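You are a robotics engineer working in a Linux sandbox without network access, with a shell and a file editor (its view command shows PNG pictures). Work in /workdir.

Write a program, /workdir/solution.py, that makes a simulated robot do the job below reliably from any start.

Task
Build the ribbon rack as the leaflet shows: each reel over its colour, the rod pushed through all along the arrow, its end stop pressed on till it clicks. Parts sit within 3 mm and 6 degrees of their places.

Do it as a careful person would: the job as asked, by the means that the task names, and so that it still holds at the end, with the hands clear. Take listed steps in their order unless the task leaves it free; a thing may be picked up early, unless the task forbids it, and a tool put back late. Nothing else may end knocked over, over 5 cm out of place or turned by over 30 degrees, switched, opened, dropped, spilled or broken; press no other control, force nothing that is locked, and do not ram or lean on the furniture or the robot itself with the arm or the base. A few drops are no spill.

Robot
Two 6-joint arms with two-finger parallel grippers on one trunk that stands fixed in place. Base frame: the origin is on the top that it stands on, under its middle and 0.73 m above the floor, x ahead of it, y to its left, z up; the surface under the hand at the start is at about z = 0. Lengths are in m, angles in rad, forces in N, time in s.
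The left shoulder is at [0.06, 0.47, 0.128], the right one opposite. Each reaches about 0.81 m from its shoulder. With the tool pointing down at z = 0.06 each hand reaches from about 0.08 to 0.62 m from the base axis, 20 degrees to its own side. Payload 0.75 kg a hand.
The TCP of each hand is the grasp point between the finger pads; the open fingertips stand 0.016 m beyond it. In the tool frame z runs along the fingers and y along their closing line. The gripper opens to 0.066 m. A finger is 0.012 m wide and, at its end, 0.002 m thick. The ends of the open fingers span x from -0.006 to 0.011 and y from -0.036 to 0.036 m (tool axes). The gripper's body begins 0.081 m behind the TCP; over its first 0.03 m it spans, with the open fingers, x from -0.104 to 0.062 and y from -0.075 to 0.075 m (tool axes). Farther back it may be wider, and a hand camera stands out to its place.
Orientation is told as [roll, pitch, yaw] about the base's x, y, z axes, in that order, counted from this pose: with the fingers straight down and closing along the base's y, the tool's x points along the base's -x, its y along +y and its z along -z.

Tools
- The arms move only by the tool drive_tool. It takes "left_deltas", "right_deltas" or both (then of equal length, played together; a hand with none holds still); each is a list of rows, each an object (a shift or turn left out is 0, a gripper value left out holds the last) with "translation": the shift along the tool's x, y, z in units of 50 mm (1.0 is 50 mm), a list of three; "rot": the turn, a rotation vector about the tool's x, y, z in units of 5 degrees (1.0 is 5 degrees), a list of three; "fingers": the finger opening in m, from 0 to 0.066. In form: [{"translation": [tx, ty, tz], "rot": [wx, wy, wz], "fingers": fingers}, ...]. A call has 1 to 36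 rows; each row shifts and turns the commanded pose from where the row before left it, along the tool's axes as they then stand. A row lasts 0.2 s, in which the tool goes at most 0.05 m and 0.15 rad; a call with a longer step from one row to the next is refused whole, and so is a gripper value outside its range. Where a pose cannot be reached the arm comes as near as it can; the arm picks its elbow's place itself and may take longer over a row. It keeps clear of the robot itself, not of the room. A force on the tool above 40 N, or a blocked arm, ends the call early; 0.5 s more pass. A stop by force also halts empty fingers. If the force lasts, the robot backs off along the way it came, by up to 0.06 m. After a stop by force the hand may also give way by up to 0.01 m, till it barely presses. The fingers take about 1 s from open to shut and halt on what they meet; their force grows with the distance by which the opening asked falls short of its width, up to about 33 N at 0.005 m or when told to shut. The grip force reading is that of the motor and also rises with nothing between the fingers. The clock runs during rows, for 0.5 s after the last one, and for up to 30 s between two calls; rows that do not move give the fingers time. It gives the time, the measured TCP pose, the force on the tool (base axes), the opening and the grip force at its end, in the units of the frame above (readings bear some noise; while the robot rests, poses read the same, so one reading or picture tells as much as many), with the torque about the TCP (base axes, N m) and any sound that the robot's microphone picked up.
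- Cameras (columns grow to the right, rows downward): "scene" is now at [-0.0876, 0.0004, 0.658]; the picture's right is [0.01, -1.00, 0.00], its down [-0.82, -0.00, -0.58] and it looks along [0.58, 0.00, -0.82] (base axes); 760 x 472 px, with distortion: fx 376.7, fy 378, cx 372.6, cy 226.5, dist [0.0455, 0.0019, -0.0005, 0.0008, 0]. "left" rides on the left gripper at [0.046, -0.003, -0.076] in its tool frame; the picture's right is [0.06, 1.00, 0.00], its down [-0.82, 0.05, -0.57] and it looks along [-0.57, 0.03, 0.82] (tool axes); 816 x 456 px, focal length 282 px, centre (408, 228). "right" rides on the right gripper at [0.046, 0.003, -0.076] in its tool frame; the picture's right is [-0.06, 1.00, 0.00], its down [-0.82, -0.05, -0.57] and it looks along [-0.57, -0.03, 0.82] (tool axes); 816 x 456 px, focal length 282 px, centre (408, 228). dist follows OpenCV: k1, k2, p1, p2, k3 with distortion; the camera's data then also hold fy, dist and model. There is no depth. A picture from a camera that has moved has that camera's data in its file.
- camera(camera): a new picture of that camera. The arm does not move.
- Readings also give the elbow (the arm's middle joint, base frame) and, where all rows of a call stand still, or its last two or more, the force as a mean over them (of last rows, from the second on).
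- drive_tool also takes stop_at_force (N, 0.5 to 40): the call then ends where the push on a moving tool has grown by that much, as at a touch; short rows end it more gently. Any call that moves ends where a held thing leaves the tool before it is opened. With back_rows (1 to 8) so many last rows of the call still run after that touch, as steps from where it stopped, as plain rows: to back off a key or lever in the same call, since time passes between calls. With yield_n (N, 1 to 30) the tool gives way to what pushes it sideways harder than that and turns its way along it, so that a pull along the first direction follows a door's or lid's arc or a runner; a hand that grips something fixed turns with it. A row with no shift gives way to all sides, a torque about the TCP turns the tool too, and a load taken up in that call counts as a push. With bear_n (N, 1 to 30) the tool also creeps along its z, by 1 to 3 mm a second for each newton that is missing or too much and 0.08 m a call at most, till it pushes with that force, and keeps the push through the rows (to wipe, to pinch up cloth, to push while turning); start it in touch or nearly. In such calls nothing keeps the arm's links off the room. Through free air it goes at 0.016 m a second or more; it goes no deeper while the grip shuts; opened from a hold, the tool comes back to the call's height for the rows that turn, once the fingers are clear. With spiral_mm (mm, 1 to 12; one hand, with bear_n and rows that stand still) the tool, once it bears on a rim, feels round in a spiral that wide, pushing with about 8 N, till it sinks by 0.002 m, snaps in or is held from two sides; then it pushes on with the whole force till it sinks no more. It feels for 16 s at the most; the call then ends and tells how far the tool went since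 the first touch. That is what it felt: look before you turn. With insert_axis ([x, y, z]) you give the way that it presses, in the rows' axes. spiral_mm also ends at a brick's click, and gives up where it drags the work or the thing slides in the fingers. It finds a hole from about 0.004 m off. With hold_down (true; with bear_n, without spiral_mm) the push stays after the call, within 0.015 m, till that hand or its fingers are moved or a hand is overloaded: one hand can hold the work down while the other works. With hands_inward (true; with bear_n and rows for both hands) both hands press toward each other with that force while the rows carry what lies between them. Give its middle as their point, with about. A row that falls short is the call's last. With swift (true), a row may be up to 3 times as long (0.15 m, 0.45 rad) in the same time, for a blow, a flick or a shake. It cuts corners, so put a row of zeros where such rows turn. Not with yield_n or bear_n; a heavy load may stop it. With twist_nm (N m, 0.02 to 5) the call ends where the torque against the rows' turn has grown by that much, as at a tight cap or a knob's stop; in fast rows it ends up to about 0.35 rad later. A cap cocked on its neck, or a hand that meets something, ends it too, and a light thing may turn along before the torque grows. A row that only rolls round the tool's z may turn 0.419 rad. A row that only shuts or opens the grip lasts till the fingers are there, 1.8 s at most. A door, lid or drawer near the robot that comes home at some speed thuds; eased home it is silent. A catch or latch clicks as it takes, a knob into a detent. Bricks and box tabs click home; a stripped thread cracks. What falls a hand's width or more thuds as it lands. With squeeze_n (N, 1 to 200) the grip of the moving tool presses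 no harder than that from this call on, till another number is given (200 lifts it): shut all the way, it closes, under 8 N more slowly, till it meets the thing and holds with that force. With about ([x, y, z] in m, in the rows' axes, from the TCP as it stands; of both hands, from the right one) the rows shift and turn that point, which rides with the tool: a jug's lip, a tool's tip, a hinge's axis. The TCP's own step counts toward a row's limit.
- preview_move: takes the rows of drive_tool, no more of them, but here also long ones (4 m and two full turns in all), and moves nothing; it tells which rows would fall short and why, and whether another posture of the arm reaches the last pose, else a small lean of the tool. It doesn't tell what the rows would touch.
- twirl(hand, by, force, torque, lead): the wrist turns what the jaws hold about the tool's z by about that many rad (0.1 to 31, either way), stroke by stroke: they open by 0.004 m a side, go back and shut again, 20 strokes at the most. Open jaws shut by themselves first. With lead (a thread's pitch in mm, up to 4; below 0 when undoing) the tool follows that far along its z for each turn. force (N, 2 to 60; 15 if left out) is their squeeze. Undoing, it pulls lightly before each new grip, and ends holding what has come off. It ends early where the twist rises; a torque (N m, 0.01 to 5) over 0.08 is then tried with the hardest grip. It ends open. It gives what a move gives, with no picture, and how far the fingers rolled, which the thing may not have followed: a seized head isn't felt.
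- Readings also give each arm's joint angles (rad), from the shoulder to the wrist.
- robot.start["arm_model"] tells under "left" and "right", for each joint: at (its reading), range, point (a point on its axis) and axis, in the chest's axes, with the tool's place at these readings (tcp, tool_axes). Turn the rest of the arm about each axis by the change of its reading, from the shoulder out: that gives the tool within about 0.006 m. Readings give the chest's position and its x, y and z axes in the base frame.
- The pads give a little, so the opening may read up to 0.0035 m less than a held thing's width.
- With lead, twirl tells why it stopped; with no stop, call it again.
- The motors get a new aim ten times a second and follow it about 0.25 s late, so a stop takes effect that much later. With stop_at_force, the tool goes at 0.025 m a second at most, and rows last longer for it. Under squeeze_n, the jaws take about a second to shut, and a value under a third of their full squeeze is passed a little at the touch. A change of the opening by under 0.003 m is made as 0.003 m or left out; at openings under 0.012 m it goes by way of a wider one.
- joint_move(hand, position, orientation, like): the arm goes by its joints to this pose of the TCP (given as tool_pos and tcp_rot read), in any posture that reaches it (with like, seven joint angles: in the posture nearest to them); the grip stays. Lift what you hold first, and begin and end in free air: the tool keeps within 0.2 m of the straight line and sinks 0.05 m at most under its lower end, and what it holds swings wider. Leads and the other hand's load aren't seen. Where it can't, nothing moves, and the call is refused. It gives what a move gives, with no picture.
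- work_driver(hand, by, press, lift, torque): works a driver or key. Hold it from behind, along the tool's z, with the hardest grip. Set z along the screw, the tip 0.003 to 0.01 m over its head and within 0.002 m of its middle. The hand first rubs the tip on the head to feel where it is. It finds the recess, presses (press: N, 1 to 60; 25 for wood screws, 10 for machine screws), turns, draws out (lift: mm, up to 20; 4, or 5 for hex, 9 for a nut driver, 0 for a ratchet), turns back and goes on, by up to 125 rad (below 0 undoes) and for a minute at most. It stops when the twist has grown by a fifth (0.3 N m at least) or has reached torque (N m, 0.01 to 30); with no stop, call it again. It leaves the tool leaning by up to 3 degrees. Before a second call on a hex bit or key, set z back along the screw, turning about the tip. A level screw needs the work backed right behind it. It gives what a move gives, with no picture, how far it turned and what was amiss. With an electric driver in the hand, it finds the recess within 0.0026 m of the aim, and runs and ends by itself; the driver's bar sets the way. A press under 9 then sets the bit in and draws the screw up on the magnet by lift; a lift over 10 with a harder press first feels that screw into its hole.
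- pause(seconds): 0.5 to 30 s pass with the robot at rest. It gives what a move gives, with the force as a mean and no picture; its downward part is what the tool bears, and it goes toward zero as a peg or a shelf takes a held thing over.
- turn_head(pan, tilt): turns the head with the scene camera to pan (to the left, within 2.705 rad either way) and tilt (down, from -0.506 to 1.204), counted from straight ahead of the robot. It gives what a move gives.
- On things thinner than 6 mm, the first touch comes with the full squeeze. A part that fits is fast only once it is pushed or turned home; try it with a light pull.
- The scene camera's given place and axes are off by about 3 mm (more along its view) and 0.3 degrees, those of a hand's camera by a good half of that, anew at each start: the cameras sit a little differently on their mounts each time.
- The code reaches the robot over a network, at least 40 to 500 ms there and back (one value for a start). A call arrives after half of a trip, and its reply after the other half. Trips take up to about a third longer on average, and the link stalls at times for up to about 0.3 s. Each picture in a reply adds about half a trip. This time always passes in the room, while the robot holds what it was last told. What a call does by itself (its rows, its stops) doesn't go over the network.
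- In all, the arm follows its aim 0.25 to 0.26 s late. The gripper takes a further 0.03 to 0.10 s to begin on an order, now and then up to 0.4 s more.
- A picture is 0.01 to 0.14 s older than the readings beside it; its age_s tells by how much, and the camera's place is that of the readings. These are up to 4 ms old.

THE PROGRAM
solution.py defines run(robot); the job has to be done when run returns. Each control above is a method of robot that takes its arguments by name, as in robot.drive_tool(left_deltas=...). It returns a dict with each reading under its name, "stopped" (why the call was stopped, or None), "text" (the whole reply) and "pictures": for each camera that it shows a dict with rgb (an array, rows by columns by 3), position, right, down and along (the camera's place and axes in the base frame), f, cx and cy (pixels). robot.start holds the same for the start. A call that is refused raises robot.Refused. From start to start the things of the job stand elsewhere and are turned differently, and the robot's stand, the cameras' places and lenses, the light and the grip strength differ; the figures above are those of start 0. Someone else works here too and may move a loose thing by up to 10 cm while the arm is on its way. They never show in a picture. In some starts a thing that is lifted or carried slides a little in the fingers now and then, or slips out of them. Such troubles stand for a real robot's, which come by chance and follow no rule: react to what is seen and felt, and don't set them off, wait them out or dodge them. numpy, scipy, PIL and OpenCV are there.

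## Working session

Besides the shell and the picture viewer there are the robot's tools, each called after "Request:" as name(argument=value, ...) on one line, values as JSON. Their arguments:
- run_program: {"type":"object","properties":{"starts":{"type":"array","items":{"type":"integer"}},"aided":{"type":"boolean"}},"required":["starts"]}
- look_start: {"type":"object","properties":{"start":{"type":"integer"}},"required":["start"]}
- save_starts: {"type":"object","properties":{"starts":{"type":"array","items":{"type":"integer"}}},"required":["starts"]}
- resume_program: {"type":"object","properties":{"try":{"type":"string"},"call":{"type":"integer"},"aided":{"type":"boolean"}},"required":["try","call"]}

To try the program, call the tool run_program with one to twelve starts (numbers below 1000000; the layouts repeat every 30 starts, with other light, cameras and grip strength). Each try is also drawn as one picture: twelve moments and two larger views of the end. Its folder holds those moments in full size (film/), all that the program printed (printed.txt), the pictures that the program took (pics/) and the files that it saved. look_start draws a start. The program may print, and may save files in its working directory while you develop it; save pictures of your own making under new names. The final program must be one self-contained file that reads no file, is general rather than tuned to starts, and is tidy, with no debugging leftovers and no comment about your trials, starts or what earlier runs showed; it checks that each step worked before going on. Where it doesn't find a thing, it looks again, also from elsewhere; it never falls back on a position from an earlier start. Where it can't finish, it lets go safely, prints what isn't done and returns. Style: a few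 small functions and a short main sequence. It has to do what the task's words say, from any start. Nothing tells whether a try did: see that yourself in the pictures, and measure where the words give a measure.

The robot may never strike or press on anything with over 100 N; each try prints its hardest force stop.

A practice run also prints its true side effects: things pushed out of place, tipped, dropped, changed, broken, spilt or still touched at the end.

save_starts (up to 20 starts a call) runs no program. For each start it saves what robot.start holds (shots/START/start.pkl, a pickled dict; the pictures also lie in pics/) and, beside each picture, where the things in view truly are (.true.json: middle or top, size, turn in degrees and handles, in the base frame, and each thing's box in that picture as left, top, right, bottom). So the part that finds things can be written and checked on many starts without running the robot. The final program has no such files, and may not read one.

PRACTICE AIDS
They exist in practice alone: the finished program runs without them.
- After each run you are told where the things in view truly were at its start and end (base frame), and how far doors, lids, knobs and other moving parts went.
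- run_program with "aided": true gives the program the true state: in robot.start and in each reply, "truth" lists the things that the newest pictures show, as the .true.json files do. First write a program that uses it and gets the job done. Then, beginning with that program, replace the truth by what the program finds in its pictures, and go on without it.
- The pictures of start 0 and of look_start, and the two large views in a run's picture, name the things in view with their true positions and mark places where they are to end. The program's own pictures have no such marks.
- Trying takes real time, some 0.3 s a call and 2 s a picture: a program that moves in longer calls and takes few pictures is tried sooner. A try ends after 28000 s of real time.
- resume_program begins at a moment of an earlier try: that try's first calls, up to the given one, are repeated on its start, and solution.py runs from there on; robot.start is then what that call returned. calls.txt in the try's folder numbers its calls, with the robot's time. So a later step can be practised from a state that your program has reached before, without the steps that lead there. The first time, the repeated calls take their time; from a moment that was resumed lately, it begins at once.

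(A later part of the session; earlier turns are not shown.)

```bash
cd /workdir/runs/046_start66 && python3 ../../mont.py d006_above.jpg d007_in.jpg d009_in.jpg d013_in.jpg d015_in.jpg d025_in.jpg -c 3 -s 1.6 -k 230 90 590 400 -o ../../v/a.png; python3 - <<'E'
import json, numpy as np
for l in open('truths.jsonl'):
    c,cam,t,T=json.loads(l)
    if 55<c<125:
        b=[x for x in T if x['name']=='rack base']; d=[x for x in T if x['name']=='divider' and x['centre'][1]<0.05]
        print(c,cam,[(x['centre'],x['yaw']) for x in b],[{k:v for k,v in x.items() if k not in('name','box','size')} for x in d])
E
```

```text
56 right [([0.345, -0.06, 0.021], -97.0)] [{'centre': [0.352, -0.163, 0.087], 'yaw': 81.0, 'tilt': 7, 'foot_top_z': [0.055, 0.12]}]
57 None [([0.345, -0.06, 0.021], -97.0)] [{'centre': [0.35, -0.164, 0.064], 'yaw': 82.0, 'tilt': 6, 'foot_top_z': [0.031, 0.097]}]
58 right [([0.345, -0.06, 0.021], -97.0)] [{'centre': [0.35, -0.164, 0.064], 'yaw': 82.0, 'tilt': 6, 'foot_top_z': [0.031, 0.096]}]
59 None [([0.345, -0.06, 0.021], -97.0)] [{'centre': [0.35, -0.164, 0.061], 'yaw': 83.0, 'tilt': 6, 'foot_top_z': [0.029, 0.094]}]
60 None [([0.345, -0.06, 0.021], -97.0)] [{'centre': [0.35, -0.164, 0.051], 'yaw': 83.0, 'tilt': 6, 'foot_top_z': [0.019, 0.084]}]
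61 None [([0.345, -0.06, 0.021], -97.0)] [{'centre': [0.351, -0.164, 0.051], 'yaw': 83.0, 'tilt': 7, 'foot_top_z': [0.018, 0.084]}]
62 None [([0.345, -0.06, 0.021], -97.0)] [{'centre': [0.351, -0.164, 0.05], 'yaw': 83.0, 'tilt': 7, 'foot_top_z': [0.017, 0.084]}]
63 None [([0.345, -0.06, 0.021], -97.0)] [{'centre': [0.355, -0.162, 0.046], 'yaw': 83.0, 'tilt': 12, 'foot_top_z': [0.012, 0.081]}]
64 right [([0.345, -0.06, 0.021], -97.0)] [{'centre': [0.355, -0.162, 0.046], 'yaw': 83.0, 'tilt': 12, 'foot_top_z': [0.012, 0.081]}]
65 None [([0.345, -0.06, 0.021], -97.0)] [{'centre': [0.355, -0.161, 0.063], 'yaw': 83.0, 'tilt': 12, 'foot_top_z': [0.028, 0.097]}]
66 None [([0.345, -0.06, 0.021], -97.0)] [{'centre': [0.351, -0.162, 0.069], 'yaw': 83.0, 'tilt': 18, 'foot_top_z': [0.033, 0.106]}]
67 right [([0.345, -0.06, 0.021], -97.0)] [{'centre': [0.351, -0.162, 0.069], 'yaw': 83.0, 'tilt': 18, 'foot_top_z': [0.033, 0.106]}]
68 None [([0.345, -0.06, 0.021], -97.0)] [{'centre': [0.349, -0.163, 0.061], 'yaw': 83.0, 'tilt': 17, 'foot_top_z': [0.024, 0.097]}]
69 None [([0.345, -0.06, 0.021], -97.0)] [{'centre': [0.35, -0.164, 0.051], 'yaw': 82.0, 'tilt': 17, 'foot_top_z': [0.015, 0.087]}]
70 None [([0.345, -0.06, 0.021], -97.0)] [{'centre': [0.354, -0.162, 0.046], 'yaw': 83.0, 'tilt': 17, 'foot_top_z': [0.01, 0.082]}]
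71 right [([0.345, -0.06, 0.021], -97.0)] [{'centre': [0.354, -0.162, 0.046], 'yaw': 83.0, 'tilt': 17, 'foot_top_z': [0.01, 0.082]}]
72 None [([0.345, -0.06, 0.021], -97.0)] [{'centre': [0.354, -0.161, 0.063], 'yaw': 83.0, 'tilt': 17, 'foot_top_z': [0.027, 0.099]}]
73 None [([0.345, -0.06, 0.021], -97.0)] [{'centre': [0.301, -0.136, 0.071], 'yaw': 83.0, 'tilt': 17, 'foot_top_z': [0.034, 0.107]}]
74 None [([0.345, -0.06, 0.021], -97.0)] [{'centre': [0.302, -0.136, 0.058], 'yaw': 83.0, 'tilt': 17, 'foot_top_z': [0.022, 0.094]}]
75 None [([0.345, -0.06, 0.021], -97.0)] [{'centre': [0.303, -0.134, 0.057], 'yaw': 82.0, 'tilt': 15, 'foot_top_z': [0.022, 0.092]}]
76 None [([0.345, -0.06, 0.021], -97.0)] [{'centre': [0.295, -0.133, 0.053], 'yaw': 82.0, 'tilt': 1, 'foot_top_z': [0.022, 0.083]}]
77 None [([0.345, -0.06, 0.021], -97.0)] [{'centre': [0.295, -0.133, 0.053], 'yaw': 82.0, 'tilt': 0, 'foot_top_z': [0.022, 0.083]}]
78 None [([0.345, -0.06, 0.021], -97.0)] [{'centre': [0.295, -0.133, 0.053], 'yaw': 82.0, 'tilt': 0, 'foot_top_z': [0.022, 0.083]}]
79 None [([0.345, -0.06, 0.021], -97.0)] [{'centre': [0.295, -0.133, 0.053], 'yaw': 82.0, 'tilt': 0, 'foot_top_z': [0.022, 0.083]}]
80 None [([0.345, -0.06, 0.021], -97.0)] [{'centre': [0.295, -0.133, 0.053], 'yaw': 82.0, 'tilt': 0, 'foot_top_z': [0.022, 0.083]}]
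81 None [([0.345, -0.06, 0.021], -97.0)] [{'centre': [0.295, -0.133, 0.053], 'yaw': 82.0, 'tilt': 0, 'foot_top_z': [0.022, 0.083]}]
82 None [([0.345, -0.06, 0.021], -97.0)] [{'centre': [0.295, -0.133, 0.053], 'yaw': 82.0, 'tilt': 0, 'foot_top_z': [0.022, 0.083]}]
83 None [([0.345, -0.06, 0.021], -97.0)] [{'centre': [0.295, -0.133, 0.053], 'yaw': 82.0, 'tilt': 0, 'foot_top_z': [0.022, 0.083]}]
84 None [([0.345, -0.06, 0.021], -97.0)] [{'centre': [0.295, -0.133, 0.053], 'yaw': 82.0, 'tilt': 0, 'foot_top_z': [0.022, 0.083]}]
85 None [([0.345, -0.06, 0.021], -97.0)] [{'centre': [0.295, -0.133, 0.053], 'yaw': 82.0, 'tilt': 0, 'foot_top_z': [0.022, 0.083]}]
86 None [([0.345, -0.06, 0.021], -97.0)] [{'centre': [0.295, -0.133, 0.053], 'yaw': 82.0, 'tilt': 0, 'foot_top_z': [0.022, 0.083]}]
87 scene [([0.345, -0.06, 0.021], -97.0)] [{'centre': [0.295, -0.133, 0.053], 'yaw': 82.0, 'tilt': 0, 'foot_top_z': [0.022, 0.083]}]
88 None [([0.345, -0.06, 0.021], -97.0)] [{'centre': [0.295, -0.133, 0.053], 'yaw': 82.0, 'tilt': 0, 'foot_top_z': [0.022, 0.083]}]
89 None [([0.345, -0.06, 0.021], -97.0)] [{'centre': [0.295, -0.133, 0.053], 'yaw': 82.0, 'tilt': 0, 'foot_top_z': [0.022, 0.083]}]
90 None [([0.345, -0.06, 0.021], -97.0)] [{'centre': [0.295, -0.133, 0.053], 'yaw': 82.0, 'tilt': 0, 'foot_top_z': [0.022, 0.083]}]
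91 None [([0.345, -0.06, 0.021], -97.0)] [{'centre': [0.295, -0.133, 0.053], 'yaw': 82.0, 'tilt': 0, 'foot_top_z': [0.022, 0.083]}]
92 None [([0.345, -0.06, 0.021], -97.0)] [{'centre': [0.295, -0.133, 0.053], 'yaw': 82.0, 'tilt': 0, 'foot_top_z': [0.022, 0.083]}]
93 right [([0.345, -0.06, 0.021], -97.0)] [{'centre': [0.295, -0.133, 0.053], 'yaw': 82.0, 'tilt': 0, 'foot_top_z': [0.022, 0.083]}]
94 None [([0.345, -0.06, 0.021], -97.0)] [{'centre': [0.295, -0.133, 0.053], 'yaw': 82.0, 'tilt': 0, 'foot_top_z': [0.022, 0.083]}]
95 right [([0.345, -0.06, 0.021], -97.0)] [{'centre': [0.295, -0.133, 0.053], 'yaw': 82.0, 'tilt': 0, 'foot_top_z': [0.022, 0.083]}]
96 None [([0.345, -0.06, 0.021], -97.0)] [{'centre': [0.295, -0.133, 0.053], 'yaw': 82.0, 'tilt': 0, 'foot_top_z': [0.022, 0.083]}]
97 None [([0.345, -0.06, 0.021], -97.0)] [{'centre': [0.295, -0.133, 0.053], 'yaw': 82.0, 'tilt': 0, 'foot_top_z': [0.022, 0.083]}]
98 None [([0.345, -0.06, 0.021], -97.0)] [{'centre': [0.295, -0.133, 0.053], 'yaw': 82.0, 'tilt': 0, 'foot_top_z': [0.022, 0.083]}]
99 None [([0.345, -0.06, 0.021], -97.0)] [{'centre': [0.295, -0.135, 0.053], 'yaw': 82.0, 'tilt': 1, 'foot_top_z': [0.022, 0.083]}]
100 None [([0.345, -0.06, 0.021], -97.0)] [{'centre': [0.295, -0.134, 0.069], 'yaw': 82.0, 'tilt': 1, 'foot_top_z': [0.038, 0.099]}]
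101 None [([0.345, -0.06, 0.021], -97.0)] [{'centre': [0.295, -0.134, 0.13], 'yaw': 83.0, 'tilt': 3, 'foot_top_z': [0.099, 0.162]}]
102 None [([0.345, -0.06, 0.021], -97.0)] [{'centre': [0.35, -0.162, 0.085], 'yaw': 82.0, 'tilt': 6, 'foot_top_z': [0.053, 0.116]}]
103 right [([0.345, -0.06, 0.021], -97.0)] [{'centre': [0.35, -0.162, 0.084], 'yaw': 82.0, 'tilt': 6, 'foot_top_z': [0.053, 0.116]}]
104 None [([0.345, -0.06, 0.021], -97.0)] [{'centre': [0.349, -0.164, 0.061], 'yaw': 82.0, 'tilt': 5, 'foot_top_z': [0.029, 0.093]}]
105 right [([0.345, -0.06, 0.021], -97.0)] [{'centre': [0.349, -0.163, 0.061], 'yaw': 82.0, 'tilt': 5, 'foot_top_z': [0.029, 0.093]}]
106 None [([0.345, -0.06, 0.021], -97.0)] [{'centre': [0.349, -0.163, 0.056], 'yaw': 83.0, 'tilt': 5, 'foot_top_z': [0.024, 0.088]}]
107 None [([0.345, -0.06, 0.021], -97.0)] [{'centre': [0.351, -0.164, 0.051], 'yaw': 82.0, 'tilt': 7, 'foot_top_z': [0.018, 0.084]}]
108 None [([0.345, -0.06, 0.021], -97.0)] [{'centre': [0.353, -0.164, 0.048], 'yaw': 82.0, 'tilt': 12, 'foot_top_z': [0.013, 0.083]}]
109 None [([0.345, -0.06, 0.021], -97.0)] [{'centre': [0.356, -0.162, 0.045], 'yaw': 83.0, 'tilt': 16, 'foot_top_z': [0.01, 0.081]}]
110 right [([0.345, -0.06, 0.021], -97.0)] [{'centre': [0.356, -0.162, 0.045], 'yaw': 83.0, 'tilt': 16, 'foot_top_z': [0.01, 0.081]}]
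111 None [([0.345, -0.06, 0.021], -97.0)] [{'centre': [0.357, -0.161, 0.063], 'yaw': 83.0, 'tilt': 16, 'foot_top_z': [0.027, 0.099]}]
112 None [([0.345, -0.06, 0.021], -97.0)] [{'centre': [0.351, -0.161, 0.068], 'yaw': 83.0, 'tilt': 22, 'foot_top_z': [0.031, 0.105]}]
113 right [([0.345, -0.06, 0.021], -97.0)] [{'centre': [0.351, -0.161, 0.068], 'yaw': 83.0, 'tilt': 22, 'foot_top_z': [0.031, 0.105]}]
114 None [([0.345, -0.06, 0.021], -97.0)] [{'centre': [0.35, -0.164, 0.06], 'yaw': 82.0, 'tilt': 22, 'foot_top_z': [0.023, 0.097]}]
115 None [([0.345, -0.06, 0.021], -97.0)] [{'centre': [0.35, -0.163, 0.061], 'yaw': 83.0, 'tilt': 22, 'foot_top_z': [0.024, 0.098]}]
116 None [([0.345, -0.06, 0.021], -97.0)] [{'centre': [0.35, -0.163, 0.058], 'yaw': 83.0, 'tilt': 22, 'foot_top_z': [0.02, 0.095]}]
117 None [([0.345, -0.06, 0.021], -97.0)] [{'centre': [0.354, -0.164, 0.058], 'yaw': 83.0, 'tilt': 27, 'foot_top_z': [0.02, 0.096]}]
118 None [([0.345, -0.06, 0.021], -97.0)] [{'centre': [0.368, -0.163, 0.058], 'yaw': 82.0, 'tilt': 48, 'foot_top_z': [0.021, 0.096]}]
119 right [([0.345, -0.06, 0.021], -97.0)] [{'centre': [0.368, -0.163, 0.058], 'yaw': 82.0, 'tilt': 48, 'foot_top_z': [0.021, 0.096]}]
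120 None [([0.345, -0.06, 0.021], -97.0)] [{'centre': [0.369, -0.161, 0.076], 'yaw': 83.0, 'tilt': 48, 'foot_top_z': [0.038, 0.113]}]
121 None [([0.345, -0.06, 0.021], -97.0)] [{'centre': [0.303, -0.135, 0.077], 'yaw': 83.0, 'tilt': 50, 'foot_top_z': [0.039, 0.114]}]
122 None [([0.345, -0.06, 0.021], -97.0)] [{'centre': [0.304, -0.135, 0.058], 'yaw': 83.0, 'tilt': 50, 'foot_top_z': [0.021, 0.096]}]
123 None [([0.345, -0.06, 0.021], -97.0)] [{'centre': [0.304, -0.135, 0.058], 'yaw': 84.0, 'tilt': 50, 'foot_top_z': [0.021, 0.096]}]
124 None [([0.345, -0.06, 0.021], -97.0)] [{'centre': [0.305, -0.134, 0.058], 'yaw': 84.0, 'tilt': 50, 'foot_top_z': [0.021, 0.096]}]
```

View /workdir/v/a.png

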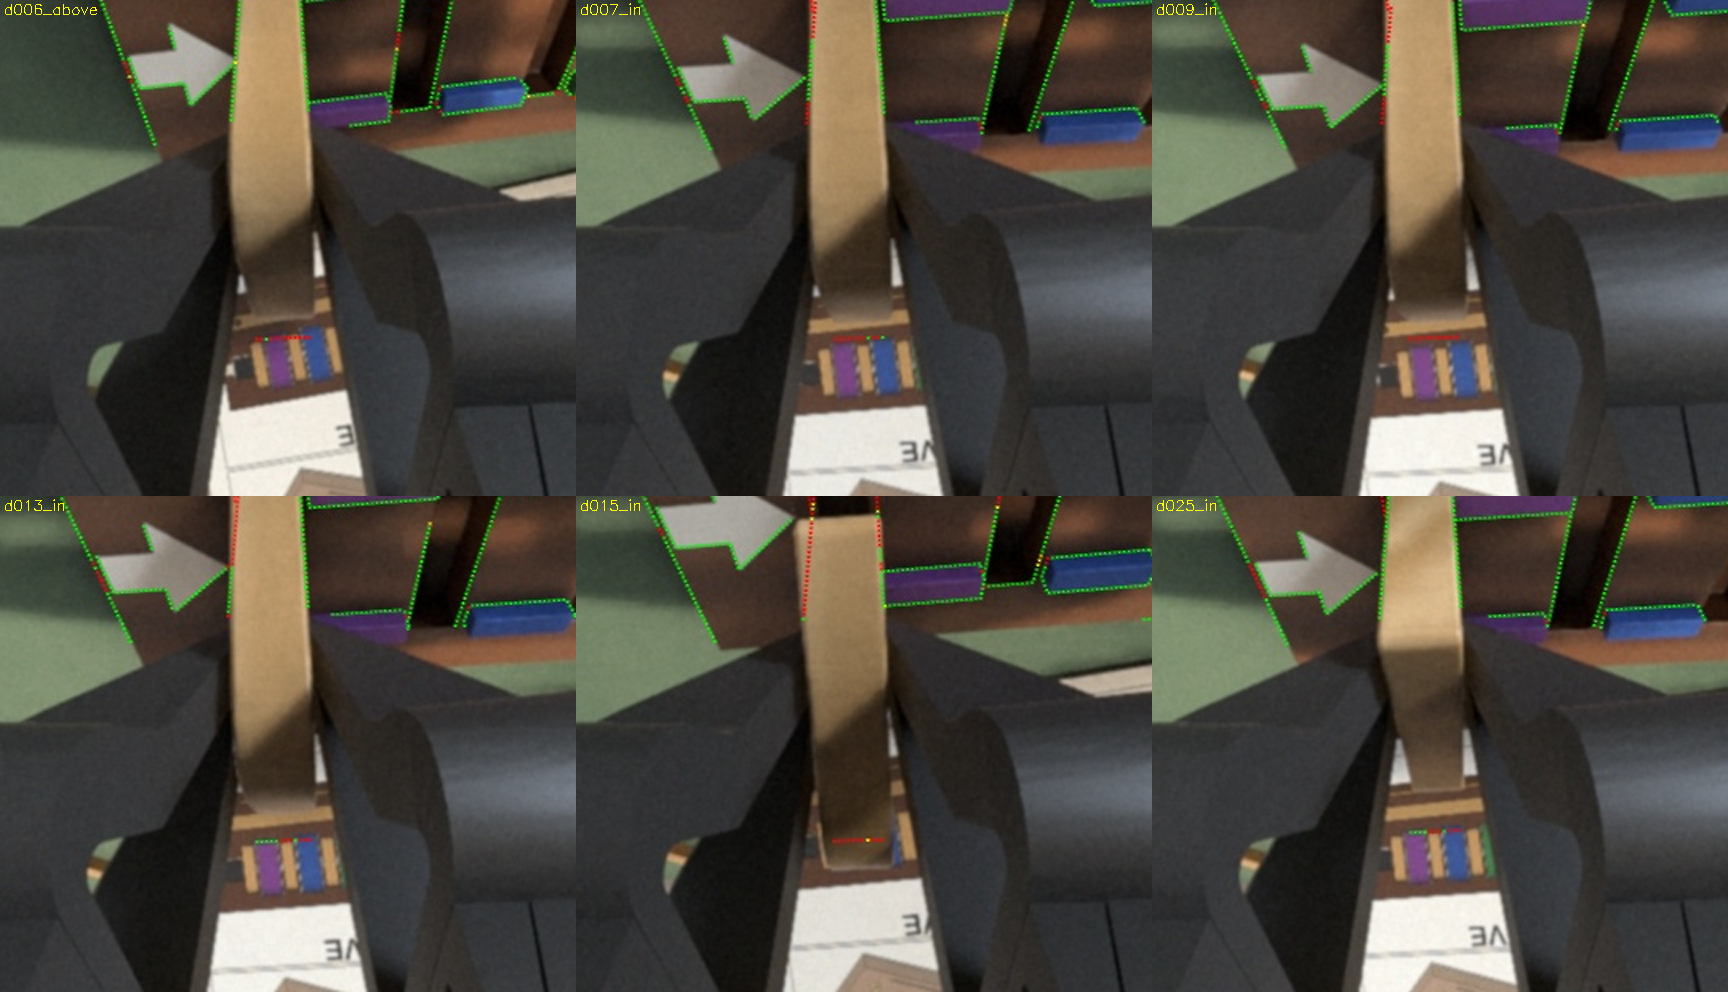

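```bash
cd /workdir && cat > tr.py <<'E'
"""tr.py run name lo hi : truth of a part in the rack's frame (mm), printed when it changes"""
import json, sys, numpy as np
run,name,lo,hi=sys.argv[1],sys.argv[2],int(sys.argv[3]),int(sys.argv[4]); base=None; last=None
for l in open(f'/workdir/runs/{run}/truths.jsonl'):
    c,cam,t,T=json.loads(l)
    b=[x for x in T if x['name']=='rack base']
    if b: base=b[0]
    if lo<=c<=hi:
        a=np.radians(base['yaw']); out=[]
        for x in T:
            if x['name']==name:
                d=np.array(x['centre'])-base['centre']; out.append('(%.0f %.0f %.0f) yaw %.0f tilt %s z %s'%(1000*(d[0]*np.cos(a)+d[1]*np.sin(a)),1000*(-d[0]*np.sin(a)+d[1]*np.cos(a)),x['centre'][2]*1000,(x['yaw']-base['yaw']+180)%360-180,x.get('tilt'),x.get('foot_top_z')))
        s=' | '.join(out)+'  base %s'%base['centre'][:2]
        if s!=last and out: print(c,cam or '',s)
        last=s
E
sed -n '/SAVED scale/,$p' runs/046_start64/log.txt | cut -c1-170; python3 tr.py 046_start64 'brass inch scale' 850 900
```

```text
SAVED scale after call 823 time 1594.40
PLAN scale [('left', 16, 0)]
 WAY left 14.75 1.25 3.00 3 [-76.0, 48.0, 62.0, 1.0, 66.0, -10.0] [-59.0, 48.0, 60.0, -1.0, 67.0, 16.0]
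  sight left scale holder 0.78 258 [0.8 5.4 -2.5 -0.4 -1.0 -0.8]
  sight left scale holder 0.82 300 [0.0 -0.7 -0.3 -0.4 0.0 0.2]
  measure left scale 0.93 191 [-0.1 -0.1 0.0 -0.1 0.0 -0.0]
  [d103_pick call 832]
   settle 0 [5.0 3.2 6.4 -0.3 0.1 -0.2]
   settle 1 [4.0 0.9 5.8 -0.1 0.3 0.1]
   settle 2 [3.9 0.7 5.4 -0.0 0.5 0.2]
   settle 3 [2.8 1.2 3.9 0.0 0.4 0.1]
  at part [-2.3 -0.0 -3.5 0.0 0.4 0.0]
  hold 2.50 [2.3 0.0 3.8 0.0 -0.4 0.0]
  sight left base 0.63 328 [-3.8 1.2 -0.7 0.4 0.2 -0.1]
  measure left scale 0.59 27 [-0.1 -0.1 -0.2 -0.1 0.5 0.1]
  sight left base 0.58 328 [-0.4 -0.3 1.6 -0.6 -0.3 0.0]
  measure left scale 0.85 27 [-0.3 0.3 0.2 0.2 -0.5 -0.2]
  [d104_above call 845]
   settle 0 [-3.3 1.2 -5.0 -0.2 0.1 0.0]
   settle 1 [-3.1 -1.8 -5.9 -0.2 0.5 -0.3]
   settle 2 [-1.9 -0.3 -2.6 0.2 0.2 -0.1]
   settle 3 [-2.2 -0.4 -2.8 -0.4 0.2 -0.1]
   settle 4 [-0.7 -0.1 0.8 -0.2 -0.1 0.1]
  sight left base 0.57 391 [1.7 -0.5 0.3 0.5 0.4 0.7]
  measure left scale 0.87 26 [-0.5 -0.0 0.0 -0.3 -0.2 -0.1]
  [d105_in call 855]
 INSERT scale 0 [6.7 2.6 13.8 0.5 -2.1 0.5] [-7.1 11.6 11.6]
  sight left base 0.65 375 [-1.4 0.7 -0.1 -0.8 -1.0 -0.1]
  measure left scale 0.96 28 [-0.3 -0.0 0.4 -0.3 -0.3 -0.4]
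  [d106_above call 858]
   settle 0 [-3.0 -1.1 -3.3 -0.1 0.6 -0.1]
   settle 1 [2.4 -0.5 4.0 0.1 -0.6 0.1]
   settle 2 [1.1 0.2 1.6 0.1 -0.3 -0.3]
  sight left base 0.56 401 [1.4 -0.9 -0.0 0.6 0.5 0.1]
  measure left scale 0.87 27 [-0.5 -0.1 -0.2 -0.1 0.9 0.0]
  [d107_in call 866]
 INSERT scale 1 [6.0 2.1 11.9 0.7 -1.1 0.4] [-6.8 10.6 11.1]
  sight left base 0.57 392 [-1.4 0.6 -0.1 -0.7 -0.5 0.1]
  measure left scale 0.95 29 [0.7 0.0 1.2 -0.0 0.4 -0.4]
  [d108_above call 869]
   settle 0 [-0.8 2.1 0.9 0.1 -0.0 0.3]
   settle 1 [0.3 -0.6 -0.1 0.2 -0.0 -0.2]
  sight left base 0.58 284 [1.7 -0.4 -0.2 1.1 0.3 0.2]
  measure left scale 0.91 10 [0.0 0.0 0.0 0.0 0.0 0.0]
  [d109_in call 874]
 INSERT scale 2 [4.5 0.8 4.5 0.9 -0.8 0.2] [-6.4 11.7 -0.7]
  sight left base 0.54 512 [-1.6 2.0 1.0 0.2 1.0 -1.5]
  measure left scale 0.76 96 [-0.0 0.0 0.5 -0.3 -0.3 0.1]
 SEATED scale True [-0.0 0.0 0.5 -0.3 -0.3 0.1]
  [d110_seated call 878]
850  (2 -51 48) yaw 0 tilt 10 z [0.027, 0.069]  base [0.398, -0.056]
851  (3 -48 39) yaw 0 tilt 10 z [0.022, 0.057]  base [0.398, -0.056]
852  (4 -47 37) yaw 1 tilt 10 z [0.022, 0.052]  base [0.398, -0.056]
854  (5 -46 37) yaw -1 tilt 0 z [0.022, 0.052]  base [0.398, -0.056]
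856  (5 -47 54) yaw -1 tilt 0 z [0.039, 0.069]  base [0.398, -0.056]
857  (1 -51 49) yaw -1 tilt 10 z [0.031, 0.066]  base [0.398, -0.056]
859  (0 -50 42) yaw 0 tilt 11 z [0.024, 0.06]  base [0.398, -0.056]
860  (5 -51 50) yaw 0 tilt 11 z [0.03, 0.07]  base [0.398, -0.056]
861  (3 -50 48) yaw -1 tilt 11 z [0.028, 0.067]  base [0.398, -0.056]
862  (4 -48 38) yaw 0 tilt 11 z [0.022, 0.055]  base [0.398, -0.056]
863  (5 -47 37) yaw 1 tilt 11 z [0.022, 0.052]  base [0.398, -0.056]
865  (6 -47 37) yaw 0 tilt 1 z [0.022, 0.052]  base [0.398, -0.056]
867  (6 -48 53) yaw -1 tilt 1 z [0.038, 0.068]  base [0.398, -0.056]
868  (3 -53 51) yaw 0 tilt 10 z [0.032, 0.071]  base [0.398, -0.056]
869 left (2 -52 52) yaw -1 tilt 11 z [0.032, 0.071]  base [0.398, -0.056]
870  (2 -47 49) yaw 0 tilt 12 z [0.027, 0.07]  base [0.398, -0.056]
871  (3 -50 47) yaw -1 tilt 12 z [0.026, 0.068]  base [0.398, -0.056]
872  (3 -50 39) yaw 0 tilt 12 z [0.018, 0.059]  base [0.398, -0.056]
873  (4 -48 33) yaw 0 tilt 3 z [0.014, 0.052]  base [0.398, -0.056]
875  (3 -48 31) yaw 0 tilt 3 z [0.01, 0.052]  base [0.398, -0.056]
```

```bash
cd /workdir && sed -n '/SAVED end stop/,/SAVED guide bar/p' runs/046_start69/log.txt | cut -c1-150
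```

```text
SAVED end stop after call 593 time 1365.10
 WAY right 16.00 0.00 0.00 21.60 [16.0, -2.0, 136.0, 14.0, 44.0, -84.0] [55.0, 43.0, 69.0, 4.0, 59.0, -25.0]
  sight right rod tray 0.74 257 [-3.1 1.7 3.5 -0.7 -0.4 -0.7]
  sight right rod tray 0.74 283 [0.5 -0.2 0.1 -0.0 0.1 0.2]
  measure right end stop 0.71 97 [0.0 -0.0 -0.0 0.0 -0.3 -0.1]
  [d077_pick call 601]
   settle 0 [-1.1 -1.4 0.7 -0.0 -0.1 -0.5]
  at part [0.3 0.3 -0.4 0.2 0.1 -0.2]
  hold 20.90 [-0.6 0.0 0.8 0.0 -0.1 0.0]
  sight right base 0.82 415 [-0.1 -0.1 -2.8 -2.0 0.2 -0.3]
  measure right end stop 0.87 79 [0.1 -0.1 -0.1 -0.0 -0.4 0.2]
  sight right base 0.83 406 [-0.6 0.3 0.3 0.5 -0.1 0.1]
  measure right end stop 0.86 78 [-0.2 -0.1 0.3 -0.0 -0.3 0.1]
  [d078_above call 611]
   settle 0 [-1.0 -1.4 -0.9 -0.2 0.1 -0.1]
   settle 1 [-1.0 0.8 -2.1 0.1 0.3 -0.1]
  sight right base 0.74 384 [0.2 -0.0 0.2 0.1 0.0 0.1]
  measure right end stop 0.75 79 [-0.1 -0.1 0.1 -0.0 -0.1 0.0]
  [d079_in call 615]
 INSERT end stop 0 [-0.6 0.2 0.1 0.2 -0.2 0.2] [1.9 2.1 3.8]
 WAY left 16.00 0.00 0.90 21.60 [-53.0, 49.0, 63.0, -29.0, 51.0, 65.0] [-37.0, 46.0, 65.0, -31.0, 60.0, 78.0]
  sight left base 0.84 266 [1.1 5.0 1.5 -0.1 1.6 -1.8]
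  sight left base 0.74 420 [0.3 -0.3 0.7 -0.3 -0.0 0.2]
  measure left end stop 0.51 76 [-1.2 -0.1 -0.1 -0.0 -0.0 1.6]
  [d080_pick call 627]
   settle 0 [2.2 2.0 3.7 0.1 0.2 0.4]
   settle 1 [0.3 -0.2 0.4 -0.1 0.1 0.0]
  at part [-0.9 -0.1 -2.0 0.2 -0.1 0.2]
  hold 20.90 [0.8 -0.0 2.5 0.0 0.2 -0.0]
 WAY right 16.00 0.00 0.00 21.60 [34.0, 23.0, 102.0, 35.0, 38.0, -69.0] [34.0, 23.0, 102.0, 35.0, 38.0, -69.0]
  sight right base 0.72 465 [0.5 -2.2 -2.3 1.8 -0.3 -0.3]
  sight right base 0.89 388 [0.8 -1.0 -0.0 0.1 0.2 0.1]
  measure right rod 0.83 64 [1.5 -0.2 0.0 0.0 0.0 0.1]
  [d081_pick call 644]
   settle 0 [0.8 -0.4 0.1 -0.1 -0.1 -0.1]
  at part [-0.3 -1.3 0.1 0.1 -0.1 -0.2]
  hold 20.70 [0.2 0.0 1.5 0.0 -0.2 0.0]
  sight left base 0.92 207 [3.0 2.6 0.6 -0.2 0.5 0.1]
  measure left end stop 0.82 45 [-0.0 -0.1 -0.0 -0.0 -0.1 -0.0]
  sight left base 0.92 200 [0.4 -0.5 -0.1 -0.3 -0.3 0.0]
  measure left end stop 0.95 45 [-0.3 -0.0 -0.3 -0.0 -0.1 0.0]
  [d082_before call 652]
   settle 0 [-0.6 -2.2 -0.1 -0.1 -0.1 -0.1]
   settle 1 [0.1 -1.5 -1.3 -0.1 0.0 -0.2]
   settle 2 [0.5 0.4 0.1 -0.1 0.0 -0.0]
 PRESS 6.00 None None [-7.8 11.2  0.6] [-5.1 -9.7  5.8]
   at [1.9 0.2 1.2 -0.1 -0.1 0.1]
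 PRESS 11.00 None None [ 1.4 10.9  2.6] [  0.1 -10.    6. ]
   at [2.0 -0.6 1.1 -0.2 -0.1 0.2]
 PRESS 16.00 None None [ 4.5 14.3  3. ] [ -6.3 -18.2   4.7]
   at [1.5 -1.3 0.7 -0.6 -0.0 -0.1]
 PRESS 20.00 None None [-1.4 20.4  1.8] [ -3.6 -19.6   4.7]
   at [1.2 -1.0 0.4 -0.4 0.0 -0.1]
   HEARD 661 snap
   STOPPED 661 stopped in row 5 (left hand): the arm was blocked; the commanded pose is now the measured one
 PRESS 24.00 snap stopped in row 5 (left hand): the arm was blocked; the commanded pose is now the measured one [-1.9  1.3 -0.9] [-1.5  0.2  1.1]
   at [1.1 -0.5 0.6 -0.5 0.1 -0.2]
 PRESS 0.00 None None [-2.   0.8 -4.1] [ 2.3  0.8 -1.3]
SAVED guide bar after call 668 time 1525.00
```

```bash
cd /workdir && python3 tr.py 046_start69 'black end stop' 650 745;  python3 tr.py 046_start69 'reel rod' 650 745; tail -1 runs/046_start69/truths.jsonl | python3 -c "
import sys,json
for t in json.loads(sys.stdin.read())[3]:
    if t['name'] in ('black end stop','reel rod','rack base','brass inch scale','guide bar'): print(t)"; for s in 64 65 74 75 81; do grep -h "PRESS\|HEARD" runs/046_start$s/log.txt | cut -c1-60 | tr '\n' ';'; echo; done; cd runs/046_start69; ls film; python3 ../../mont.py d082_before.jpg film/$(ls film | tail -1) -c 2 -s 1 -o ../../v/a.png
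```

```text
650 left (-158 16 87) yaw 113 tilt 90 z [0.076, 0.099]  base [0.396, -0.048]
651  (-149 19 64) yaw 85 tilt 90 z [0.053, 0.076]  base [0.396, -0.048]
652 left (-149 19 64) yaw 85 tilt 90 z [0.053, 0.075]  base [0.396, -0.048]
653  (-140 20 55) yaw 155 tilt 91 z [0.044, 0.066]  base [0.396, -0.048]
654  (-140 19 54) yaw 158 tilt 91 z [0.043, 0.065]  base [0.396, -0.048]
655  (-141 18 56) yaw 151 tilt 91 z [0.045, 0.067]  base [0.396, -0.048]
656  (-129 21 56) yaw 175 tilt 90 z [0.045, 0.067]  base [0.396, -0.048]
657  (-121 18 56) yaw 152 tilt 91 z [0.045, 0.068]  base [0.396, -0.048]
658  (-121 18 56) yaw 158 tilt 91 z [0.045, 0.067]  base [0.396, -0.048]
659  (-121 19 56) yaw -160 tilt 91 z [0.045, 0.067]  base [0.396, -0.048]
660  (-121 19 56) yaw -170 tilt 91 z [0.045, 0.067]  base [0.396, -0.048]
661  (-120 18 56) yaw -100 tilt 90 z [0.045, 0.067]  base [0.396, -0.048]
662  (-120 18 56) yaw -10 tilt 90 z [0.045, 0.067]  base [0.396, -0.048]
663  (-120 18 56) yaw 156 tilt 90 z [0.045, 0.067]  base [0.396, -0.048]
664  (-120 18 56) yaw 145 tilt 90 z [0.045, 0.067]  base [0.396, -0.048]
665  (-120 18 56) yaw 140 tilt 90 z [0.045, 0.067]  base [0.396, -0.048]
666  (-120 18 56) yaw -110 tilt 90 z [0.045, 0.067]  base [0.396, -0.048]
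682  (-120 18 56) yaw -104 tilt 90 z [0.045, 0.067]  base [0.396, -0.048]
683  (-120 18 56) yaw -103 tilt 90 z [0.045, 0.067]  base [0.396, -0.048]
689  (-120 18 56) yaw -101 tilt 90 z [0.045, 0.067]  base [0.396, -0.048]
690  (-120 18 56) yaw -99 tilt 90 z [0.045, 0.067]  base [0.396, -0.048]
691  (-120 18 56) yaw -98 tilt 90 z [0.045, 0.067]  base [0.396, -0.048]
692  (-120 18 56) yaw -97 tilt 90 z [0.045, 0.067]  base [0.396, -0.048]
694  (-120 18 56) yaw -102 tilt 90 z [0.045, 0.067]  base [0.396, -0.048]
695  (-120 18 56) yaw -133 tilt 90 z [0.045, 0.067]  base [0.396, -0.048]
713  (-120 18 56) yaw -127 tilt 90 z [0.045, 0.067]  base [0.396, -0.048]
714  (-120 18 56) yaw -120 tilt 90 z [0.045, 0.067]  base [0.396, -0.048]
721  (-120 18 56) yaw -115 tilt 90 z [0.045, 0.067]  base [0.396, -0.048]
722  (-120 18 56) yaw -108 tilt 90 z [0.045, 0.067]  base [0.396, -0.048]
723  (-120 18 56) yaw -105 tilt 90 z [0.045, 0.067]  base [0.396, -0.048]
724  (-120 18 56) yaw -103 tilt 90 z [0.045, 0.067]  base [0.396, -0.048]
734  (-120 18 56) yaw -104 tilt 90 z [0.045, 0.067]  base [0.396, -0.048]
650 left (2 18 56) yaw -90 tilt 90 z [0.041, 0.071]  base [0.396, -0.048]
651  (2 18 56) yaw -90 tilt 90 z [0.04, 0.071]  base [0.396, -0.048]
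653  (2 19 56) yaw -90 tilt 90 z [0.04, 0.071]  base [0.396, -0.048]
654  (2 19 56) yaw -89 tilt 90 z [0.04, 0.071]  base [0.396, -0.048]
656  (3 20 56) yaw -90 tilt 90 z [0.04, 0.072]  base [0.396, -0.048]
657  (2 19 56) yaw -89 tilt 90 z [0.04, 0.072]  base [0.396, -0.048]
658  (2 19 56) yaw -90 tilt 90 z [0.04, 0.071]  base [0.396, -0.048]
660  (2 19 56) yaw -90 tilt 90 z [0.041, 0.071]  base [0.396, -0.048]
{'name': 'rack base', 'centre': [0.396, -0.048, 0.021], 'size': [0.28, 0.116, 0.042], 'yaw': -103.0, 'tilt': 0, 'foot_top_z': [0.0, 0.042]}
{'name': 'reel rod', 'centre': [0.414, -0.054, 0.056], 'size': [0.022, 0.022, 0.251], 'yaw': 167.0, 'tilt': 90, 'foot_top_z': [0.041, 0.071]}
{'name': 'guide bar', 'centre': [0.37, -0.042, 0.031], 'size': [0.25, 0.014, 0.01], 'yaw': 77.0, 'tilt': 0, 'foot_top_z': [0.026, 0.036]}
{'name': 'brass inch scale', 'centre': [0.35, -0.037, 0.025], 'size': [0.203, 0.003, 0.03], 'yaw': -103.0, 'tilt': 0, 'foot_top_z': [0.01, 0.04]}
{'name': 'black end stop', 'centre': [0.441, 0.065, 0.056], 'size': [0.022, 0.022, 0.022], 'yaw': 153.0, 'tilt': 90, 'foot_top_z': [0.045, 0.067]}
 PRESS 6.00 None None [-4.2  7.3 -1.3] [ 1.  -5.8  2.1]; PRESS 11.00 None None [-8.1 13.6  0.1] [ 9.8 -6.6  4.4];   HEARD 788 snap; PRESS 16.00 snap None [-3.4 12.5  3.1] [ 11.  -12.1   4. ]; PRESS 0.00 None None [-2.6  0.7 -2.2] [-5.7 -1.4  2.3];
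 PRESS 6.00 None None [0.  7.5 2.1] [-5.4 -7.   4.6]; PRESS 11.00 None None [-5.9 16.8 -0.7] [ -7.5 -13.    5.2]; PRESS 16.00 None None [-4.8 20.5  0.1] [ -8.4 -15.6   5.6];   HEARD 561 snap; PRESS 20.00 snap stopped in row 5 (left hand): the arm was ; PRESS 0.00 None None [-6.4  1.4 -4.2] [ 0.5  1.2 -4.5];
 PRESS 6.00 None None [-3.  -7.8  0.7] [-4.2 11.2  4.2]; PRESS 11.00 None None [  2.  -13.1   0.8] [-2.3 11.3  7.3]; PRESS 16.00 None None [ -0.2 -19.   -0.1] [-5.6 21.1  3.9];   HEARD 763 snap; PRESS 20.00 snap None [  1.2 -20.4   0.1] [-6.1 24.9  3.5]; PRESS 0.00 None None [-5.6 -0.1 -1.7] [-0.8  3.4  0.3];
 PRESS 6.00 None None [-5.1  8.4 -0.8] [ 3.4 -4.   5.1]; PRESS 11.00 None None [-6.5 14.5 -1. ] [  2.6 -11.4   5.2]; PRESS 16.00 None None [-9.2 18.8 -0.7] [  2.8 -17.6   3.8]; PRESS 20.00 None None [-8.4 19.   0.6] [  0.5 -20.7   0.6]; PRESS 24.00 None stopped in row 5 (right hand): the arm was; PRESS 28.00 None stopped in row 5 (right hand): the arm was;   HEARD 665 snap; PRESS 33.00 snap stopped in row 5 (right hand): the arm was; PRESS 0.00 None None [  5.1 -12.9  -6.6] [ 3.6  5.7 -1.5];
 PRESS 6.00 None None [-5.2 10.9  0.7] [ 0.2 -5.4  4.1]; PRESS 11.00 None None [-4.8 14.7  1.5] [ -3.1 -13.8   2.6]; PRESS 16.00 None None [-2.6 16.7  1.5] [ -0.9 -17.    2.9]; PRESS 20.00 None None [-0.9 19.1  1.9] [  1.8 -18.8   1.6]; PRESS 24.00 None None [-1.9 22.9  1.1] [  3.3 -18.8   1.8];   HEARD 659 snap; PRESS 28.00 snap None [-3.3 28.6  0.9] [  0.9 -24.   -0.3]; PRESS 0.00 None None [-1.2 -2.   0.2] [-0.6  4.4  1.6];
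00_0s.png
01_60s.png
02_120s.png
03_184s.png
04_265s.png
05_379s.png
06_593s.png
07_820s.png
08_1011s.png
09_1189s.png
10_1470s.png
11_1710s.png
```

View /workdir/runs/046_start69/film.png

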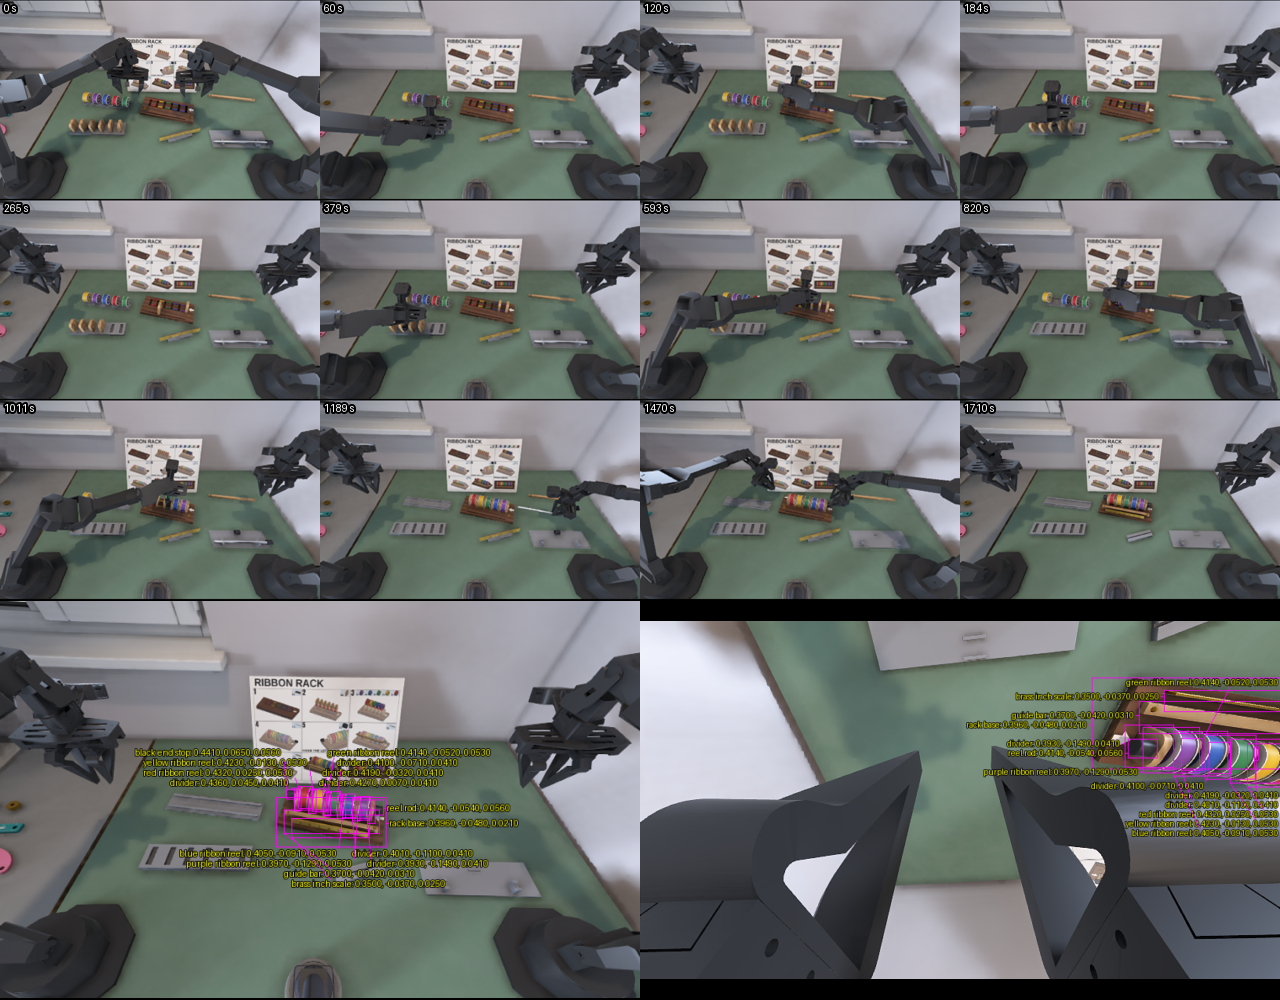

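```bash
cd /workdir && sed -n '/SAVED threading/,/trouble3/p' runs/046_start72/log.txt | grep -v "settle\|find" | cut -c1-150; python3 tr.py 046_start72 'reel rod' 560 690 | cut -c1-70 | awk 'NR%2==0'
```

```text
SAVED threading the rod after call 576 time 1307.30
 WAY right 11.50 4.50 2.63 9.80 [60.0, 30.0, 107.0, -9.0, 89.0, 151.0] [42.0, 22.0, 91.0, 51.0, 51.0, -86.0]
  sight right rod tray 0.66 317 [1.5 -3.5 -0.9 -0.7 0.7 0.2]
  sight right rod tray 0.60 352 [-0.2 0.1 -0.0 0.0 -0.1 0.2]
  measure right rod 0.58 140 [-0.1 0.0 0.0 0.0 0.0 0.0]
  [d079_pick call 586]
  at part [0.3 0.4 0.5 0.2 0.2 -0.2]
  hold 8.60 [0.2 -0.0 -0.1 -0.0 -0.3 0.0]
  sight right base 0.65 677 [-2.2 -6.5 -6.4 -0.5 -0.4 0.1]
 WAY left 16.00 0.00 0.00 9.80 [-56.0, 24.0, 86.0, -21.0, 41.0, 36.0] [-30.0, 8.0, 123.0, -43.0, 36.0, 83.0]
  sight left base 0.66 662 [4.1 -4.5 4.6 2.4 1.0 0.1]
  sight left base 0.74 701 [0.6 -0.7 0.0 0.3 -0.0 0.2]
  measure left rod 0.73 104 [-0.1 0.7 0.6 0.0 3.9 0.2]
  [d080_pick call 605]
  at part [-0.3 -0.5 -0.2 0.2 0.2 -0.1]
  hold 8.60 [0.1 0.0 1.6 0.0 -0.3 0.0]
  sight right base 0.64 803 [-0.9 1.8 1.8 -0.9 0.0 -0.1]
  measure right rod 0.49 65 [-0.5 9.6 0.0 0.0 -0.0 2.5]
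  [d081_rod call 618]
  sight right base 0.51 703 [8.0 2.0 3.0 2.6 -1.7 -1.4]
  measure right rod 0.39 89 [-0.0 -0.0 -7.4 0.0 -1.1 0.0]
  [d082_rod call 620]
  sight right base 0.67 888 [-4.8 -4.6 -5.0 -3.1 -0.2 0.8]
  measure right rod 0.59 48 [-0.4 -0.7 0.0 0.0 0.0 -0.5]
  [d083_rod call 623]
  sight right base 0.52 705 [7.8 1.7 2.9 2.4 -1.8 -1.3]
  measure right rod 0.32 73 [0.0 0.0 1.2 -0.0 -0.1 0.0]
  [d084_rod call 625]
  measure right base 0.75 216 [-0.3 -0.5 0.0 0.0 -0.0 -0.1]
 PUSH 4.00 [-0.3 -0.5 0.0 0.0 -0.0 -0.1] [-225.8 0.1 3.7 -0.0 1.3 0.1] [-5.4  4.6  0.9]
  measure right base 0.73 222 [-0.1 -0.0 0.0 0.0 -0.0 0.1]
 PUSH 12.00 [-0.1 -0.0 0.0 0.0 -0.0 0.1] [-217.3 0.8 2.6 0.1 1.7 0.0] [-5.7  4.9  1.3]
  measure right base 0.73 225 [0.0 -0.0 0.0 0.0 -0.0 0.0]
 PUSH 20.00 [0.0 -0.0 0.0 0.0 -0.0 0.0] [-209.1 1.1 1.9 0.2 1.8 0.1] [-5.3  5.4  0.9]
  measure right base 0.75 222 [-0.2 0.3 0.0 0.0 -0.0 -0.0]
 PUSH 37.86 [-0.2 0.3 0.0 0.0 -0.0 -0.0] [-191.7 0.8 -0.1 0.1 2.4 -0.1] [-5.4  6.   0.7]
  measure right base 0.75 231 [-0.0 0.1 0.0 0.0 -0.0 -0.0]
 PUSH 55.86 [-0.0 0.1 0.0 0.0 -0.0 -0.0] [-173.7 1.7 0.5 0.2 2.3 0.1] [-5.2  5.   1. ]
  measure right base 0.73 225 [0.1 0.0 -0.0 -0.0 -0.0 0.0]
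 PUSH 73.86 [0.1 0.0 -0.0 -0.0 -0.0 0.0] [-155.7 0.7 0.2 0.2 2.4 0.1] [-5.4  6.8  1.3]
  measure right base 0.77 220 [-0.1 -0.1 0.0 0.0 -0.0 0.0]
 PUSH 91.86 [-0.1 -0.1 0.0 0.0 -0.0 0.0] [-137.8 0.8 -0.0 0.2 2.2 -0.0] [-4.7  5.7  1.4]
  measure right base 0.73 225 [0.0 -0.1 0.0 0.0 -0.0 -0.1]
 PUSH 109.86 [0.0 -0.1 0.0 0.0 -0.0 -0.1] [-120.0 1.7 -0.6 0.2 2.4 0.0] [-6.   6.8  0.6]
  measure right base 0.72 230 [0.0 0.1 -0.0 -0.0 -0.0 0.0]
 PUSH 127.86 [0.0 0.1 -0.0 -0.0 -0.0 0.0] [-101.7 2.3 -0.5 0.2 2.1 0.2] [-6.3  8.1  0.2]
  measure right base 0.71 224 [0.0 0.0 -0.0 -0.0 -0.0 -0.0]
 PUSH 145.86 [0.0 0.0 -0.0 -0.0 -0.0 -0.0] [-83.9 3.2 -0.0 0.1 2.2 0.4] [-7.4  8.5  1.8]
  measure right base 0.70 221 [-0.1 -0.1 -0.0 -0.0 0.0 0.0]
 PUSH 150.00 [-0.1 -0.1 -0.0 -0.0 0.0 0.0] [-80.1 3.6 -1.4 0.1 2.2 0.3] [-6.8  8.7 -0.6]
SAVED pushing the rod home after call 657 time 1508.40
  sight right base 0.59 404 [-3.3 -3.1 -0.5 -1.3 1.4 1.1]
 WAY left 16.00 0.00 0.00 21.60 [-41.0, 18.0, 109.0, -35.0, 33.0, 65.0] [-48.0, 28.0, 94.0, -28.0, 35.0, 51.0]
  sight left base 0.75 258 [4.9 3.2 6.6 -0.5 -0.8 -1.5]
  sight left base 0.69 230 [-0.3 -1.4 -0.0 0.4 -0.3 0.2]
  measure left rod 0.05 118 [0.1 0.1 0.0 -0.0 0.0 -0.0]
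  [d085_missing call 667]
TROUBLE pushing the rod home the rod is not where it was
SAVED pushing the rod home trouble4 after call 667 time 1520.50
  [d086_scene call 676]
  sight right base 0.63 386 [-1.0 -0.5 0.1 -0.3 0.2 0.1]
 WAY left 16.00 0.00 6.33 21.60 [-49.0, 50.0, 67.0, 32.0, 49.0, -72.0] [-48.0, 28.0, 94.0, -28.0, 35.0, 51.0]
  sight left rod 0.35 122 [-7.3 -1.3 -2.2 0.6 -0.8 0.8]
  sight left rod 0.32 127 [1.3 -0.4 0.6 -0.1 0.1 -0.2]
  measure left rod 0.31 127 [-0.2 0.0 -0.0 0.0 -0.0 0.0]
  [d087_pick call 686]
  at part [1.7 -1.4 3.9 0.3 -0.5 -0.2]
TROUBLE pushing the rod home the rod was not gripped
SAVED pushing the rod home trouble3 after call 692 time 1599.90
591  (-266 248 39) yaw -103 tilt 90 z [0.026, 0.052]  base [0.38, -0.0
593  (-98 137 213) yaw -93 tilt 23 z [0.091, 0.335]  base [0.38, -0.04
595  (34 68 124) yaw -53 tilt 85 z [0.101, 0.147]  base [0.38, -0.042]
597  (29 62 131) yaw -53 tilt 85 z [0.108, 0.154]  base [0.38, -0.042]
602  (30 60 132) yaw -53 tilt 85 z [0.109, 0.155]  base [0.38, -0.042]
606  (30 59 132) yaw -52 tilt 85 z [0.109, 0.155]  base [0.38, -0.042]
609  (30 59 131) yaw -52 tilt 85 z [0.108, 0.155]  base [0.38, -0.042]
612  (30 60 130) yaw -53 tilt 85 z [0.107, 0.153]  base [0.38, -0.042]
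614  (292 9 82) yaw -28 tilt 82 z [0.053, 0.111]  base [0.38, -0.042]
616  (277 7 64) yaw -33 tilt 83 z [0.038, 0.09]  base [0.38, -0.042]
621  (278 18 63) yaw -43 tilt 85 z [0.039, 0.087]  base [0.38, -0.042]
624  (278 20 63) yaw -45 tilt 85 z [0.039, 0.086]  base [0.38, -0.042]
627  (238 16 62) yaw -43 tilt 85 z [0.038, 0.086]  base [0.38, -0.042]
629  (242 16 61) yaw -47 tilt 85 z [0.038, 0.084]  base [0.38, -0.042]
631  (242 17 62) yaw -46 tilt 85 z [0.039, 0.086]  base [0.38, -0.042]
634  (220 16 63) yaw -45 tilt 83 z [0.036, 0.089]  base [0.38, -0.042]
636  (212 16 63) yaw -42 tilt 83 z [0.035, 0.09]  base [0.38, -0.042]
640  (178 17 67) yaw -26 tilt 77 z [0.027, 0.106]  base [0.38, -0.042]
642  (160 19 68) yaw -26 tilt 76 z [0.025, 0.111]  base [0.38, -0.042]
646  (126 18 72) yaw -25 tilt 70 z [0.016, 0.127]  base [0.38, -0.042]
648  (109 19 76) yaw -24 tilt 65 z [0.011, 0.141]  base [0.38, -0.042]
650  (94 17 82) yaw -20 tilt 57 z [0.004, 0.16]  base [0.38, -0.042]
654  (91 17 85) yaw -18 tilt 52 z [-0.002, 0.172]  base [0.38, -0.042]
```

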